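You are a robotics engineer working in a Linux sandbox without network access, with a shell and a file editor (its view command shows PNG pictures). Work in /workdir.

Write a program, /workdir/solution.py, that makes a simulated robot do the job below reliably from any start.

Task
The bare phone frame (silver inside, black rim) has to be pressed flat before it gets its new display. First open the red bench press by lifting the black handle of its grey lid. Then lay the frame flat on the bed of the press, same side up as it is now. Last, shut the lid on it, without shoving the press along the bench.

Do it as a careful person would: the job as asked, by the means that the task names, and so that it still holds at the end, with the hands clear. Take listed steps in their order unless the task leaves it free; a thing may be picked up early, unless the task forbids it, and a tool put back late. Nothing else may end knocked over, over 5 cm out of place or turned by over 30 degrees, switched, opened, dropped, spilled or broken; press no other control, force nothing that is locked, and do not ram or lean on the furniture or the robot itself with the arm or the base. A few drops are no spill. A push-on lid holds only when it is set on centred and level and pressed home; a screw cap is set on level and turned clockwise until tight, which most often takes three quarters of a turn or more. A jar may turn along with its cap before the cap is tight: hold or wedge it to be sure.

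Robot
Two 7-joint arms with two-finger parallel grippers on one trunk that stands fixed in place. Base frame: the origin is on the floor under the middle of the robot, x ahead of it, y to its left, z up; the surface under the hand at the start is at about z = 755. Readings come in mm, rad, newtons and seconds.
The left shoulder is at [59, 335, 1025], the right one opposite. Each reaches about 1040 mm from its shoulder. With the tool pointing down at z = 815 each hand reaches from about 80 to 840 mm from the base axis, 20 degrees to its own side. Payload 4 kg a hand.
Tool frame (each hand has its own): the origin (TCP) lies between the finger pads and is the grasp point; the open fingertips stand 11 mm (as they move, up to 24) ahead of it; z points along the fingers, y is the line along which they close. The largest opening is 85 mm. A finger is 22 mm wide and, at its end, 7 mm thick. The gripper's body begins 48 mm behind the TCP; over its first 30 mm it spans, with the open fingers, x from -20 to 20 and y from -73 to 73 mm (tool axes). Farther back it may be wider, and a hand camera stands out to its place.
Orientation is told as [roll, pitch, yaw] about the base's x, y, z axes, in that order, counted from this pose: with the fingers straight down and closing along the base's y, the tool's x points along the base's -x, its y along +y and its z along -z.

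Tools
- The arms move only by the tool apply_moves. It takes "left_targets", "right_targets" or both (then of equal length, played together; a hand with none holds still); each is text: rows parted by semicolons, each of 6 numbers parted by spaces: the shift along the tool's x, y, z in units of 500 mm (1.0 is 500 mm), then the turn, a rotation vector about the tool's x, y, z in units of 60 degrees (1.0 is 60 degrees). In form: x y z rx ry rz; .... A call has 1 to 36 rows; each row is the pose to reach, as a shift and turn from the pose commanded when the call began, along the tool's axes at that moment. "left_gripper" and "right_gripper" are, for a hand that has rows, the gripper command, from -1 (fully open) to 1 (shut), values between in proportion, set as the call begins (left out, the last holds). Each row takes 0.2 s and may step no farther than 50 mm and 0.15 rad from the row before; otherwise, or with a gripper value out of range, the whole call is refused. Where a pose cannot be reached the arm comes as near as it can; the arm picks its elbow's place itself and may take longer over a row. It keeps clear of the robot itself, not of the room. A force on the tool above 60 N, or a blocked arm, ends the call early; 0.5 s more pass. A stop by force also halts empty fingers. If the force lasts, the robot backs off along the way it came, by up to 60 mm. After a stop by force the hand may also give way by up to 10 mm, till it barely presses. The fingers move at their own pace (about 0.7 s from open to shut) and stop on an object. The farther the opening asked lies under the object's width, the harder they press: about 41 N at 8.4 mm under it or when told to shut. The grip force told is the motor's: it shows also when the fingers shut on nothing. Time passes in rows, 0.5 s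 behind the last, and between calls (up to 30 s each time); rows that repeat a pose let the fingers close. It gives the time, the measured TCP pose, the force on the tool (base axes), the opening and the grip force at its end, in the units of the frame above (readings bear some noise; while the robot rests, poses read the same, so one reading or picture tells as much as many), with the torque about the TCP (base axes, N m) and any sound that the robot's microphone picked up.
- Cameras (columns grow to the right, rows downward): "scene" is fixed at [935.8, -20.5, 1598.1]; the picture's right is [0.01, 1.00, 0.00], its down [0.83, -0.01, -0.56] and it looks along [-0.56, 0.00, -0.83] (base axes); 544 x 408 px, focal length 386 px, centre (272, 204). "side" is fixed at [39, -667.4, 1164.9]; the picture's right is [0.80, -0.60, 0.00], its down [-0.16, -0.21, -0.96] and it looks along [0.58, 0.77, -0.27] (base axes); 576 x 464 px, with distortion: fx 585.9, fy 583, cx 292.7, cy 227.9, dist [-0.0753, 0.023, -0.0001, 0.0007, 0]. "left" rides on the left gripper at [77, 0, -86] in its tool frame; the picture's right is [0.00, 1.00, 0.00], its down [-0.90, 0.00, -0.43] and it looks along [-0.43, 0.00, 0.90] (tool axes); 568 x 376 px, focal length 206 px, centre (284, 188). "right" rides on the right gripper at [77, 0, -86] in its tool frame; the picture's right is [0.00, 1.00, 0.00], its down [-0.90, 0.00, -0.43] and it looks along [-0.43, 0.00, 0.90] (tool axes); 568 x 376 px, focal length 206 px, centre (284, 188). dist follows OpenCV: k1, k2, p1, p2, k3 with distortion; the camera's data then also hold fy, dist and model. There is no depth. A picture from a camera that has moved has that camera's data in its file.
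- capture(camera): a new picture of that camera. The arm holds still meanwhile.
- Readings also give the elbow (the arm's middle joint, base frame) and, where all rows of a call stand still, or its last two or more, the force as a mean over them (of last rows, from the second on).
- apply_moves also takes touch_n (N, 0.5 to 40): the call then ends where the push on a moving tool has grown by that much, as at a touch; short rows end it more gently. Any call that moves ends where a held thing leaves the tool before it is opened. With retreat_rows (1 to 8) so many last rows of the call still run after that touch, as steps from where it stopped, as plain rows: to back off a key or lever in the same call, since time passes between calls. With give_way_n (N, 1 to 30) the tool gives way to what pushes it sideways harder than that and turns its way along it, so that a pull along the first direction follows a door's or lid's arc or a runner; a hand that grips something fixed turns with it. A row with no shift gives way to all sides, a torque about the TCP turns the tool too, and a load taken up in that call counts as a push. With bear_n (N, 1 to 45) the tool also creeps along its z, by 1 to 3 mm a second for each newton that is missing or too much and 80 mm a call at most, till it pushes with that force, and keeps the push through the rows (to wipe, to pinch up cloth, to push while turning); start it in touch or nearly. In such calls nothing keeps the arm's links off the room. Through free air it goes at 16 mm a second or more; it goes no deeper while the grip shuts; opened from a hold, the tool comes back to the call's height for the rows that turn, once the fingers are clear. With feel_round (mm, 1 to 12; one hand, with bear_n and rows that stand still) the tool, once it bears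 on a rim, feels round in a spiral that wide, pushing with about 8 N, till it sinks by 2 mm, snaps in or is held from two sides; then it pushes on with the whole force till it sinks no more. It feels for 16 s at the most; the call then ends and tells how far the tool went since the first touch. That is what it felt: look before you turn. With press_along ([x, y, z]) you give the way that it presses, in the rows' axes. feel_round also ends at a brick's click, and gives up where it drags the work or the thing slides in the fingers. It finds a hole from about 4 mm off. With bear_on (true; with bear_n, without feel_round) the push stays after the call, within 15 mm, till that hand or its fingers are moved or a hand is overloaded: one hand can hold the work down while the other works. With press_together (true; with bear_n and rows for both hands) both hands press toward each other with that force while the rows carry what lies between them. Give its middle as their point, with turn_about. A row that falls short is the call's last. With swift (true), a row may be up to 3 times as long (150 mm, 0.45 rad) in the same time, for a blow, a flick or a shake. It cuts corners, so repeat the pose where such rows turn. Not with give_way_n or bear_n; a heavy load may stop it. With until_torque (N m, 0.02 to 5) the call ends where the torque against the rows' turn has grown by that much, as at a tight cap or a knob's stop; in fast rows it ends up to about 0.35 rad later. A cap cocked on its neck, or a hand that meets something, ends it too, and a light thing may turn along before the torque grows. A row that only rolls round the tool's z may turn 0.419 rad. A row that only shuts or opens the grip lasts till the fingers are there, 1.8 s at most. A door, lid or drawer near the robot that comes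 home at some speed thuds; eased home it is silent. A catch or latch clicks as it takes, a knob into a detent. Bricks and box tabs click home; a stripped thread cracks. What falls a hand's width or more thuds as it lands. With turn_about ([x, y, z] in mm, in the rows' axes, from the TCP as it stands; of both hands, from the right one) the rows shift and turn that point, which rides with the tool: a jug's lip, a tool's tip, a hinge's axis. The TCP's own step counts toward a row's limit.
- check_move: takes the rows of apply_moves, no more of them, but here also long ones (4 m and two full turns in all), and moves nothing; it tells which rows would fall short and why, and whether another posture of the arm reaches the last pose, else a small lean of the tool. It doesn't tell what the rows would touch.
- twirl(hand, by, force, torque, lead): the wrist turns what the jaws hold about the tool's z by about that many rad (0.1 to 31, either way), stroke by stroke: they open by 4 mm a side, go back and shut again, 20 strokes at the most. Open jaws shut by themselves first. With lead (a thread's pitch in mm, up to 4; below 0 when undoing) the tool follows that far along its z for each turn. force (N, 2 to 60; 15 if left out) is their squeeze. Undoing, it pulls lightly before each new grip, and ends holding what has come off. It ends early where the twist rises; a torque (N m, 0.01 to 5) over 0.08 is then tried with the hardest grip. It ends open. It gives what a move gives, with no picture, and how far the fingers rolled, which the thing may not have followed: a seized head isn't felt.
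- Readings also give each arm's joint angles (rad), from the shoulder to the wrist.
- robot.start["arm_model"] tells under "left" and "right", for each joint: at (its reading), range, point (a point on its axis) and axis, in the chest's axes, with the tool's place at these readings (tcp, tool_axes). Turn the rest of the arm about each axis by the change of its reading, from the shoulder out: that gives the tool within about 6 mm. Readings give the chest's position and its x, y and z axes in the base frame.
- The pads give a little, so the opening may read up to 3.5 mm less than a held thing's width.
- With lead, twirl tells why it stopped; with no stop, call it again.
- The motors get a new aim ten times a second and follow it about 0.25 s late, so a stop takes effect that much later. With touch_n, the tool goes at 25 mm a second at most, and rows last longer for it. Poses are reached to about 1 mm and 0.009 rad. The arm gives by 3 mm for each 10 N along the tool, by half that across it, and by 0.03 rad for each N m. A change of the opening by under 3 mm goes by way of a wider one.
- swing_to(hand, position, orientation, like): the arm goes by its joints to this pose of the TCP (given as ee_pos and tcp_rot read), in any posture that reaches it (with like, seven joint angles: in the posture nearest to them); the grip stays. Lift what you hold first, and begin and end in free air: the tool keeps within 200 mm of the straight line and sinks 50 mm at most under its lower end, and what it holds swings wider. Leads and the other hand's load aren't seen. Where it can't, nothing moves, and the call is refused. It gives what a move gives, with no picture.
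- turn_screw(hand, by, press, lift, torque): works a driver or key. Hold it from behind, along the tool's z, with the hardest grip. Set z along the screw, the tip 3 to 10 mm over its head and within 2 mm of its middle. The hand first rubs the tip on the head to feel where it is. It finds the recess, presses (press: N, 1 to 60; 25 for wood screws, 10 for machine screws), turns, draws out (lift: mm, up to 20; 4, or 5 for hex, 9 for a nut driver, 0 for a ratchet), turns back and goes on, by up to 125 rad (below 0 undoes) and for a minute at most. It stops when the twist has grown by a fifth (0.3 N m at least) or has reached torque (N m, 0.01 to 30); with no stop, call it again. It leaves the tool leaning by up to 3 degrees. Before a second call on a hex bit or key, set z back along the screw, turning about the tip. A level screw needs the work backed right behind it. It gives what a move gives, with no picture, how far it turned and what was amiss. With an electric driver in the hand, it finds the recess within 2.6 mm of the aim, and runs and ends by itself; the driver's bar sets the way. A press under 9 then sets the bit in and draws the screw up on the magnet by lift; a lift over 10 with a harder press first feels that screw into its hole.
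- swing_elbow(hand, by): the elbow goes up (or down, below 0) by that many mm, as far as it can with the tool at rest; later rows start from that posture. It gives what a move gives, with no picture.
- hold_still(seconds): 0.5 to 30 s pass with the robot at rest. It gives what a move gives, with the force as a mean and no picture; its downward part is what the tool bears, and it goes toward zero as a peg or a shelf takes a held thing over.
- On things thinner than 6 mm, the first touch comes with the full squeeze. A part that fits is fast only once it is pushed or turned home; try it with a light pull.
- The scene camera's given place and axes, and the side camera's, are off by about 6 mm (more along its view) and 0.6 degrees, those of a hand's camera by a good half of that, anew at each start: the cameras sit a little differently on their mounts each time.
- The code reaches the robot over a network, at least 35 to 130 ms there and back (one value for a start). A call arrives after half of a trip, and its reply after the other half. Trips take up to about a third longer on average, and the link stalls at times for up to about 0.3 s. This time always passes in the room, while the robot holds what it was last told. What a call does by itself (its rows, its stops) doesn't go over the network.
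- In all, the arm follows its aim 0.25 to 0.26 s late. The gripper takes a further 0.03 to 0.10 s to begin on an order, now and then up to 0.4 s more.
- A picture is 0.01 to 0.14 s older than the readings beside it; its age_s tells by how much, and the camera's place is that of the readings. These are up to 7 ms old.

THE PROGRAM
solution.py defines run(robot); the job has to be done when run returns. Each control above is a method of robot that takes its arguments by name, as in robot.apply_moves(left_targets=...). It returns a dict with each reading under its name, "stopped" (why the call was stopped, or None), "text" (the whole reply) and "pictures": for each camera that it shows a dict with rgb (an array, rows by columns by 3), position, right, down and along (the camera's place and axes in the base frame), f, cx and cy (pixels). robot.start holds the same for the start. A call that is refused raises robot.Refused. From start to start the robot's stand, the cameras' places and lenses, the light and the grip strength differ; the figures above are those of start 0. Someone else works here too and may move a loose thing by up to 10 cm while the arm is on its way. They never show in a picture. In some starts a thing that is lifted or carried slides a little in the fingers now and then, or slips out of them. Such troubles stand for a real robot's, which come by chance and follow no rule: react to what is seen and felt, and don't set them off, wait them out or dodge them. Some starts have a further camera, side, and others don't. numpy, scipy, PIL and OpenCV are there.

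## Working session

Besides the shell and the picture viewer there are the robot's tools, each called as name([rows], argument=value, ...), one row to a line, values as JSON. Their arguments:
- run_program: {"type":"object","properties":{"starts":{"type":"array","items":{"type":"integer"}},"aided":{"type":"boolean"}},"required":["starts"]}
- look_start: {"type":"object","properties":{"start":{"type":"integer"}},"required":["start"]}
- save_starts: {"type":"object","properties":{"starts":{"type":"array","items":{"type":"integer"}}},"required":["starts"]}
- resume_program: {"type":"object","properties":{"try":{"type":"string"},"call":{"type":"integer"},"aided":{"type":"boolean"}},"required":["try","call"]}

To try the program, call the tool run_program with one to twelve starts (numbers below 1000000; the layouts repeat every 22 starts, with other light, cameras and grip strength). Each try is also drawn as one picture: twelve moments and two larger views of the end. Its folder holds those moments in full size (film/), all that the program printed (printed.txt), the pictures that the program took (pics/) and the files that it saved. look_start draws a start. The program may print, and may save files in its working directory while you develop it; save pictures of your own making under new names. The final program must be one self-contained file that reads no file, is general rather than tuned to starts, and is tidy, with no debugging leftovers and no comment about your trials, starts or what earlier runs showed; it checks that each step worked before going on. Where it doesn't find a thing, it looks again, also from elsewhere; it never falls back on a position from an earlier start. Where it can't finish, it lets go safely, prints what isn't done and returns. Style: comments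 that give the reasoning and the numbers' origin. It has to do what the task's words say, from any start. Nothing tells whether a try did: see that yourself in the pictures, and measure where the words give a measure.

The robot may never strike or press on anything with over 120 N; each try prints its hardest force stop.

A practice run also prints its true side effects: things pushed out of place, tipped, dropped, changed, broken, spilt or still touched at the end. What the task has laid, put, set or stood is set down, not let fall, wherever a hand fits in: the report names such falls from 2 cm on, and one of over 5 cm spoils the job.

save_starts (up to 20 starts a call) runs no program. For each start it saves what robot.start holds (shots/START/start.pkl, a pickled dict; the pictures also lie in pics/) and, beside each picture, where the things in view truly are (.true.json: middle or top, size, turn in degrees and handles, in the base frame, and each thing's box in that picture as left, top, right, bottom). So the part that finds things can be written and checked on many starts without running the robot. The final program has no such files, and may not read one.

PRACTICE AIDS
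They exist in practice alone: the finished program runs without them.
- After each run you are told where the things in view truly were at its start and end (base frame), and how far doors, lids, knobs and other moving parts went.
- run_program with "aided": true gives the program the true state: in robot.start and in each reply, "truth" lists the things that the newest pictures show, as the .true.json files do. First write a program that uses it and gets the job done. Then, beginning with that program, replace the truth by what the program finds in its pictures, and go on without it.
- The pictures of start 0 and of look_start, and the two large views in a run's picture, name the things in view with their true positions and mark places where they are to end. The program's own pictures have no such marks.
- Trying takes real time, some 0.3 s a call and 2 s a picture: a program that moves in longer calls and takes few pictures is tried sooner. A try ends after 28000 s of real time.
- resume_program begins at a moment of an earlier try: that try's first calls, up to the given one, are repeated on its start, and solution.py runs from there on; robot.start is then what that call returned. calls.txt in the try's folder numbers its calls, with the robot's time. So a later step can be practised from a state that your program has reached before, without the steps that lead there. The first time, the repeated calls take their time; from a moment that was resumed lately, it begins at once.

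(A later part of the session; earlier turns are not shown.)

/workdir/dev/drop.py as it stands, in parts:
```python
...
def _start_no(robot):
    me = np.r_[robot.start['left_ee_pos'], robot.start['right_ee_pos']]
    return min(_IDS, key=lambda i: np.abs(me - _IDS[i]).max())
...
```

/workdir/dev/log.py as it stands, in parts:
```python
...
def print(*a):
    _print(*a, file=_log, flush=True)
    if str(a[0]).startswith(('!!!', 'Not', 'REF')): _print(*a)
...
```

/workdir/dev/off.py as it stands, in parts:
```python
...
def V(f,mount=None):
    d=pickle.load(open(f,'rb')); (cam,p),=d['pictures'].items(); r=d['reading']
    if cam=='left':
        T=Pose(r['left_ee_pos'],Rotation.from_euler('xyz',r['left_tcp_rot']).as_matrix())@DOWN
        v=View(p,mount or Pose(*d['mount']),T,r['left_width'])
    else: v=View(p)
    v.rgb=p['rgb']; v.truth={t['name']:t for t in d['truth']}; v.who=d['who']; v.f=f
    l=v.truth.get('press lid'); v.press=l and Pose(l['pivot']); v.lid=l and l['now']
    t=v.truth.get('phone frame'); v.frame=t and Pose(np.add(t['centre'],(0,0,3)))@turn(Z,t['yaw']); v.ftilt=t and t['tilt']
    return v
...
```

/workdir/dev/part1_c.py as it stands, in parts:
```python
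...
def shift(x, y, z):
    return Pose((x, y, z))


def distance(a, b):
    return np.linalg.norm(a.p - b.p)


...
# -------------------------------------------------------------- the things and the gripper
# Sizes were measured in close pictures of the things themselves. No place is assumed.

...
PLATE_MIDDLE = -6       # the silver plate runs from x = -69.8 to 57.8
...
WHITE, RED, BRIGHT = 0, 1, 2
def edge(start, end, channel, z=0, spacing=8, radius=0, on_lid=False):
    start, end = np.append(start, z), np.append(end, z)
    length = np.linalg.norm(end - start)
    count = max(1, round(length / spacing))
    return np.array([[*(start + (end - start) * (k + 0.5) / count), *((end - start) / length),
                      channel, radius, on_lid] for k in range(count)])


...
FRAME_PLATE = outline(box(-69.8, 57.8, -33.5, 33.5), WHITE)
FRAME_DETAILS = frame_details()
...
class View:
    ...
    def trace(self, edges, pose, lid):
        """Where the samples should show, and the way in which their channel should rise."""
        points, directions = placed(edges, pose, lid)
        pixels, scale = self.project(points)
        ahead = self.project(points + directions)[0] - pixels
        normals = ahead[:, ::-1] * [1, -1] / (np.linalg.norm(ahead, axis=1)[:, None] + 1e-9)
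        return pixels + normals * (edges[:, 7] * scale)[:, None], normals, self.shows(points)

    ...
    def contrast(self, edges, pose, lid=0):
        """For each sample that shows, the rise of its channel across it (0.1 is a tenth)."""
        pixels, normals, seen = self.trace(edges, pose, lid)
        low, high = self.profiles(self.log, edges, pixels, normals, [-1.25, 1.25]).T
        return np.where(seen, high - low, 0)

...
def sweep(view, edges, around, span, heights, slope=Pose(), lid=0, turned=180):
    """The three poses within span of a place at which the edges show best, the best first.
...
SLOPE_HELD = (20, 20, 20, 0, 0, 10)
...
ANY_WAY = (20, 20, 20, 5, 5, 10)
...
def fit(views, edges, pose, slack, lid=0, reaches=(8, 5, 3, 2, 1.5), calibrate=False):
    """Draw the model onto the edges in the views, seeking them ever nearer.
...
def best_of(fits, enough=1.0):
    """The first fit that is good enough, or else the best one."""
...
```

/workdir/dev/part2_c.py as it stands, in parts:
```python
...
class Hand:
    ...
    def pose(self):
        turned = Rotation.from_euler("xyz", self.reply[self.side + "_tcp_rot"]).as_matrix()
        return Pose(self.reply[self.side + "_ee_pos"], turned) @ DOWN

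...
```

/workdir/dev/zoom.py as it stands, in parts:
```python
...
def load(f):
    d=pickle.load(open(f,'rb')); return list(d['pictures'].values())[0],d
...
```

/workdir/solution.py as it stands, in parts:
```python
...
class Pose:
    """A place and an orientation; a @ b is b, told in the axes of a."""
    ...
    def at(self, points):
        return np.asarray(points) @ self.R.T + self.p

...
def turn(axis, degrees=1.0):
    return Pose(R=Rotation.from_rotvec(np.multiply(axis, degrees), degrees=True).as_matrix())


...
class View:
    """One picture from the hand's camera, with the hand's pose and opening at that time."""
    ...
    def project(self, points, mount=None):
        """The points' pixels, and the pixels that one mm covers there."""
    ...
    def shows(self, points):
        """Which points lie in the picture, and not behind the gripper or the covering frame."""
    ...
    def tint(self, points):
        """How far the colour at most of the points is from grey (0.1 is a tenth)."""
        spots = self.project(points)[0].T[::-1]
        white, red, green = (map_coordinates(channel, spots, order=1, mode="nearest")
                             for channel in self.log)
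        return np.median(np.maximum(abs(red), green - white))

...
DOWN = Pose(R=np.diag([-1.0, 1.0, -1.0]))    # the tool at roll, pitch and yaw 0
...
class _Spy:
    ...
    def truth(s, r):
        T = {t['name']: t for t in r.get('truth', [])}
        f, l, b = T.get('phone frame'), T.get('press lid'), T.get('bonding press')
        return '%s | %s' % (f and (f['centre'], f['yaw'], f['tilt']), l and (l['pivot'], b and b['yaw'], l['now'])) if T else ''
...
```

save_starts(starts=[2058,2059,2060,2061,2062,2063,2064,2065,2066,2067,2068,2069,2070,2071,2072,2073,2074,2075,2076,2077])

```text
shots/2058: start.pkl, pics/000_scene.true.json, pics/000_right.true.json, pics/000_left.true.json, pics/000_side.true.json
shots/2059: start.pkl, pics/000_scene.true.json, pics/000_right.true.json, pics/000_left.true.json, pics/000_side.true.json
shots/2060: start.pkl, pics/000_scene.true.json, pics/000_right.true.json, pics/000_left.true.json, pics/000_side.true.json
shots/2061: start.pkl, pics/000_scene.true.json, pics/000_right.true.json, pics/000_left.true.json, pics/000_side.true.json
shots/2062: start.pkl, pics/000_scene.true.json, pics/000_right.true.json, pics/000_left.true.json, pics/000_side.true.json
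shots/2063: start.pkl, pics/000_scene.true.json, pics/000_right.true.json, pics/000_left.true.json, pics/000_side.true.json
shots/2064: start.pkl, pics/000_scene.true.json, pics/000_right.true.json, pics/000_left.true.json, pics/000_side.true.json
shots/2065: start.pkl, pics/000_scene.true.json, pics/000_right.true.json, pics/000_left.true.json, pics/000_side.true.json
shots/2066: start.pkl, pics/000_scene.true.json, pics/000_right.true.json, pics/000_left.true.json, pics/000_side.true.json
shots/2067: start.pkl, pics/000_scene.true.json, pics/000_right.true.json, pics/000_left.true.json, pics/000_side.true.json
shots/2068: start.pkl, pics/000_scene.true.json, pics/000_right.true.json, pics/000_left.true.json, pics/000_side.true.json
shots/2069: start.pkl, pics/000_scene.true.json, pics/000_right.true.json, pics/000_left.true.json, pics/000_side.true.json
shots/2070: start.pkl, pics/000_scene.true.json, pics/000_right.true.json, pics/000_left.true.json, pics/000_side.true.json
shots/2071: start.pkl, pics/000_scene.true.json, pics/000_right.true.json, pics/000_left.true.json, pics/000_side.true.json
shots/2072: start.pkl, pics/000_scene.true.json, pics/000_right.true.json, pics/000_left.true.json, pics/000_side.true.json
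shots/2073: start.pkl, pics/000_scene.true.json, pics/000_right.true.json, pics/000_left.true.json, pics/000_side.true.json
shots/2074: start.pkl, pics/000_scene.true.json, pics/000_right.true.json, pics/000_left.true.json, pics/000_side.true.json
shots/2075: start.pkl, pics/000_scene.true.json, pics/000_right.true.json, pics/000_left.true.json, pics/000_side.true.json
shots/2076: start.pkl, pics/000_scene.true.json, pics/000_right.true.json, pics/000_left.true.json, pics/000_side.true.json
shots/2077: start.pkl, pics/000_scene.true.json, pics/000_right.true.json, pics/000_left.true.json, pics/000_side.true.json
```

save_starts(starts=[2078,2079,2080,2081,2082,2083,2084,2085,2086,2087,2088,2089,2090,2091,2092,2093,2094,2095,2096,2097])

```text
shots/2078: start.pkl, pics/000_scene.true.json, pics/000_right.true.json, pics/000_left.true.json, pics/000_side.true.json
shots/2079: start.pkl, pics/000_scene.true.json, pics/000_right.true.json, pics/000_left.true.json, pics/000_side.true.json
shots/2080: start.pkl, pics/000_scene.true.json, pics/000_right.true.json, pics/000_left.true.json, pics/000_side.true.json
shots/2081: start.pkl, pics/000_scene.true.json, pics/000_right.true.json, pics/000_left.true.json, pics/000_side.true.json
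shots/2082: start.pkl, pics/000_scene.true.json, pics/000_right.true.json, pics/000_left.true.json, pics/000_side.true.json
shots/2083: start.pkl, pics/000_scene.true.json, pics/000_right.true.json, pics/000_left.true.json, pics/000_side.true.json
shots/2084: start.pkl, pics/000_scene.true.json, pics/000_right.true.json, pics/000_left.true.json, pics/000_side.true.json
shots/2085: start.pkl, pics/000_scene.true.json, pics/000_right.true.json, pics/000_left.true.json, pics/000_side.true.json
shots/2086: start.pkl, pics/000_scene.true.json, pics/000_right.true.json, pics/000_left.true.json, pics/000_side.true.json
shots/2087: start.pkl, pics/000_scene.true.json, pics/000_right.true.json, pics/000_left.true.json, pics/000_side.true.json
shots/2088: start.pkl, pics/000_scene.true.json, pics/000_right.true.json, pics/000_left.true.json, pics/000_side.true.json
shots/2089: start.pkl, pics/000_scene.true.json, pics/000_right.true.json, pics/000_left.true.json, pics/000_side.true.json
shots/2090: start.pkl, pics/000_scene.true.json, pics/000_right.true.json, pics/000_left.true.json, pics/000_side.true.json
shots/2091: start.pkl, pics/000_scene.true.json, pics/000_right.true.json, pics/000_left.true.json, pics/000_side.true.json
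shots/2092: start.pkl, pics/000_scene.true.json, pics/000_right.true.json, pics/000_left.true.json, pics/000_side.true.json
shots/2093: start.pkl, pics/000_scene.true.json, pics/000_right.true.json, pics/000_left.true.json, pics/000_side.true.json
shots/2094: start.pkl, pics/000_scene.true.json, pics/000_right.true.json, pics/000_left.true.json, pics/000_side.true.json
shots/2095: start.pkl, pics/000_scene.true.json, pics/000_right.true.json, pics/000_left.true.json, pics/000_side.true.json
shots/2096: start.pkl, pics/000_scene.true.json, pics/000_right.true.json, pics/000_left.true.json, pics/000_side.true.json
shots/2097: start.pkl, pics/000_scene.true.json, pics/000_right.true.json, pics/000_left.true.json, pics/000_side.true.json
```

save_starts(starts=[2098,2099,2100,2101,2102,2103,2104,2105,2106,2107,2108,2109,2110,2111,2112,2113,2114,2115,2116,2117])

```text
shots/2098: start.pkl, pics/000_scene.true.json, pics/000_right.true.json, pics/000_left.true.json, pics/000_side.true.json
shots/2099: start.pkl, pics/000_scene.true.json, pics/000_right.true.json, pics/000_left.true.json, pics/000_side.true.json
shots/2100: start.pkl, pics/000_scene.true.json, pics/000_right.true.json, pics/000_left.true.json, pics/000_side.true.json
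shots/2101: start.pkl, pics/000_scene.true.json, pics/000_right.true.json, pics/000_left.true.json, pics/000_side.true.json
shots/2102: start.pkl, pics/000_scene.true.json, pics/000_right.true.json, pics/000_left.true.json, pics/000_side.true.json
shots/2103: start.pkl, pics/000_scene.true.json, pics/000_right.true.json, pics/000_left.true.json, pics/000_side.true.json
shots/2104: start.pkl, pics/000_scene.true.json, pics/000_right.true.json, pics/000_left.true.json, pics/000_side.true.json
shots/2105: start.pkl, pics/000_scene.true.json, pics/000_right.true.json, pics/000_left.true.json, pics/000_side.true.json
shots/2106: start.pkl, pics/000_scene.true.json, pics/000_right.true.json, pics/000_left.true.json, pics/000_side.true.json
shots/2107: start.pkl, pics/000_scene.true.json, pics/000_right.true.json, pics/000_left.true.json, pics/000_side.true.json
shots/2108: start.pkl, pics/000_scene.true.json, pics/000_right.true.json, pics/000_left.true.json, pics/000_side.true.json
shots/2109: start.pkl, pics/000_scene.true.json, pics/000_right.true.json, pics/000_left.true.json, pics/000_side.true.json
shots/2110: start.pkl, pics/000_scene.true.json, pics/000_right.true.json, pics/000_left.true.json, pics/000_side.true.json
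shots/2111: start.pkl, pics/000_scene.true.json, pics/000_right.true.json, pics/000_left.true.json, pics/000_side.true.json
shots/2112: start.pkl, pics/000_scene.true.json, pics/000_right.true.json, pics/000_left.true.json, pics/000_side.true.json
shots/2113: start.pkl, pics/000_scene.true.json, pics/000_right.true.json, pics/000_left.true.json, pics/000_side.true.json
shots/2114: start.pkl, pics/000_scene.true.json, pics/000_right.true.json, pics/000_left.true.json, pics/000_side.true.json
shots/2115: start.pkl, pics/000_scene.true.json, pics/000_right.true.json, pics/000_left.true.json, pics/000_side.true.json
shots/2116: start.pkl, pics/000_scene.true.json, pics/000_right.true.json, pics/000_left.true.json, pics/000_side.true.json
shots/2117: start.pkl, pics/000_scene.true.json, pics/000_right.true.json, pics/000_left.true.json, pics/000_side.true.json
```

```bash
cd /workdir; cat > dev/survey.py <<'E'
import pickle,glob,numpy as np,cv2,json
np.set_printoptions(suppress=True,precision=2,linewidth=200)
rows=[]
for f in sorted(glob.glob('shots/*/start.pkl'),key=lambda f:int(f.split('/')[1])):
    s=pickle.load(open(f,'rb')); n=int(f.split('/')[1])
    ql,qr=np.array(s['left_joint angles']),np.array(s['right_joint angles'])
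    if abs(ql[0])>1.2 or ql[1]<0 or ql[5]<0 or abs(ql[4])>1.2 or ql[6]<1.5: print('odd left',n,ql,np.array(s['left_ee_pos']).round(),np.array(s['left_elbow']).round())
    if abs(qr[0])>1.2 or qr[1]<0 or qr[5]<0 or abs(qr[4])>1.2 or qr[6]<1.5: print('odd right',n,qr,np.array(s['right_ee_pos']).round())
    p=s['pictures']['left']; rgb=np.float32(p['rgb'])
    T={t['name']:t for t in json.load(open(f.replace('start.pkl','pics/000_left.true.json')))} if 0 else None
    rows.append((n,p['f'],p.get('dist') is not None,rgb.shape,rgb.reshape(-1,3).mean(0),sorted(s['pictures']),s['left_tcp_rot'],s['left_ee_pos'],s['right_ee_pos'],s['chest position']))
print(len(rows)); print(set(r[3] for r in rows), min(r[1] for r in rows), max(r[1] for r in rows), sum(r[2] for r in rows), set(tuple(r[5]) for r in rows))
for k in (6,7,8,9): a=np.array([r[k] for r in rows]); print(a.min(0),a.max(0))
E
python3 dev/survey.py; head -c 1500 shots/251/pics/000_left.true.json
```

```text
odd left 25 [ 2.4  -0.78  1.41  1.51  0.78  1.72  2.24] [ 471.  272. 1072.] [ 284.  518. 1326.]
odd left 28 [ 2.43 -0.79  1.39  1.48  0.8   1.76  2.22] [ 474.  267. 1079.] [ 291.  518. 1323.]
odd left 655 [ 2.42 -0.77  1.43  1.49  0.78  1.72  2.24] [ 474.  266. 1073.] [ 284.  513. 1328.]
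odd right 2058 [ 2.18 -0.46  1.39  1.61  0.45  1.61  2.35] [ 389. -245. 1112.]
odd left 2114 [ 2.44 -0.83  1.44  1.56  0.82  1.68  2.19] [ 476.  262. 1043.] [ 296.  519. 1316.]
160
{(376, 568, 3)} 206.1 206.1 0 {('left', 'right', 'scene', 'side')}
[-0. -0. -0.] [0. 0. 0.]
[ 397.    97.4 1009.1] [ 532.1  296.8 1118.1]
[ 389.4 -346.8 1009.6] [ 524.2 -126.2 1118.5]
[  -0.2   -0.3 1024.5] [   0.3    0.2 1025.1]
{"time_s": 0.0, "things": [{"name": "press lid", "centre": [420.0, 10.0, 790.0], "handles": [[383.0, 10.0, 824.0]], "moves": "turns", "axis": [0.0, 1.0, 0.0], "pivot": [467.0, 10.0, 792.0], "now": -4.0, "shut_open": [0.0, 110.0], "box": [133, 114, 241, 168]}, {"name": "phone frame", "centre": [745.0, 20.0, 795.0], "size": [154.0, 70.0, 6.0], "yaw": 90.0, "tilt": 0, "foot_top_z": [792.0, 798.0], "box": [212, 256, 248, 278]}, {"name": "press bed", "top": [414.0, 10.0, 774.0], "size": [176.0, 84.0], "yaw": 90.0}, {"name": "glue tin", "centre": [575.0, -235.0, 769.0], "size": [50.0, 50.0, 18.0], "yaw": -90.0, "tilt": 0, "foot_top_z": [760.0, 778.0], "box": [85, 195, 114, 217]}, {"name": "steel screw dish", "centre": [577.0, -150.0, 768.0], "size": [68.0, 66.0, 15.0], "yaw": 90.0, "tilt": 0, "foot_top_z": [760.0, 775.0], "box": [120, 195, 150, 220]}, {"name": "spray head", "centre": [801.0, -205.0, 884.0], "size": [90.0, 32.0, 223.0], "yaw": 128.0, "tilt": 0, "foot_top_z": [772.0, 995.0]}, {"name": "blue glue brush", "centre": [555.0, -19.0, 763.0], "size": [137.0, 7.0, 7.0], "yaw": 92.0, "tilt": 1, "foot_top_z": [759.0, 768.0], "box": [162, 194, 221, 198]}, {"name": "tape roll", "centre": [712.0, -205.0, 770.0], "size": [62.0, 62.0, 20.0], "yaw": 90.0, "tilt": 0, "foot_top_z": [760.0, 780.0], "box": [116, 240, 146, 263]}, {"name": "bonding press", "centre": [413.0, 10.0,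 777.0], "size": [200.0, 124.0, 44.0], "yaw": -90.0, "tilt": 0, "foot_top_z": [755.0, 799.0], "box": [132, 101,
```

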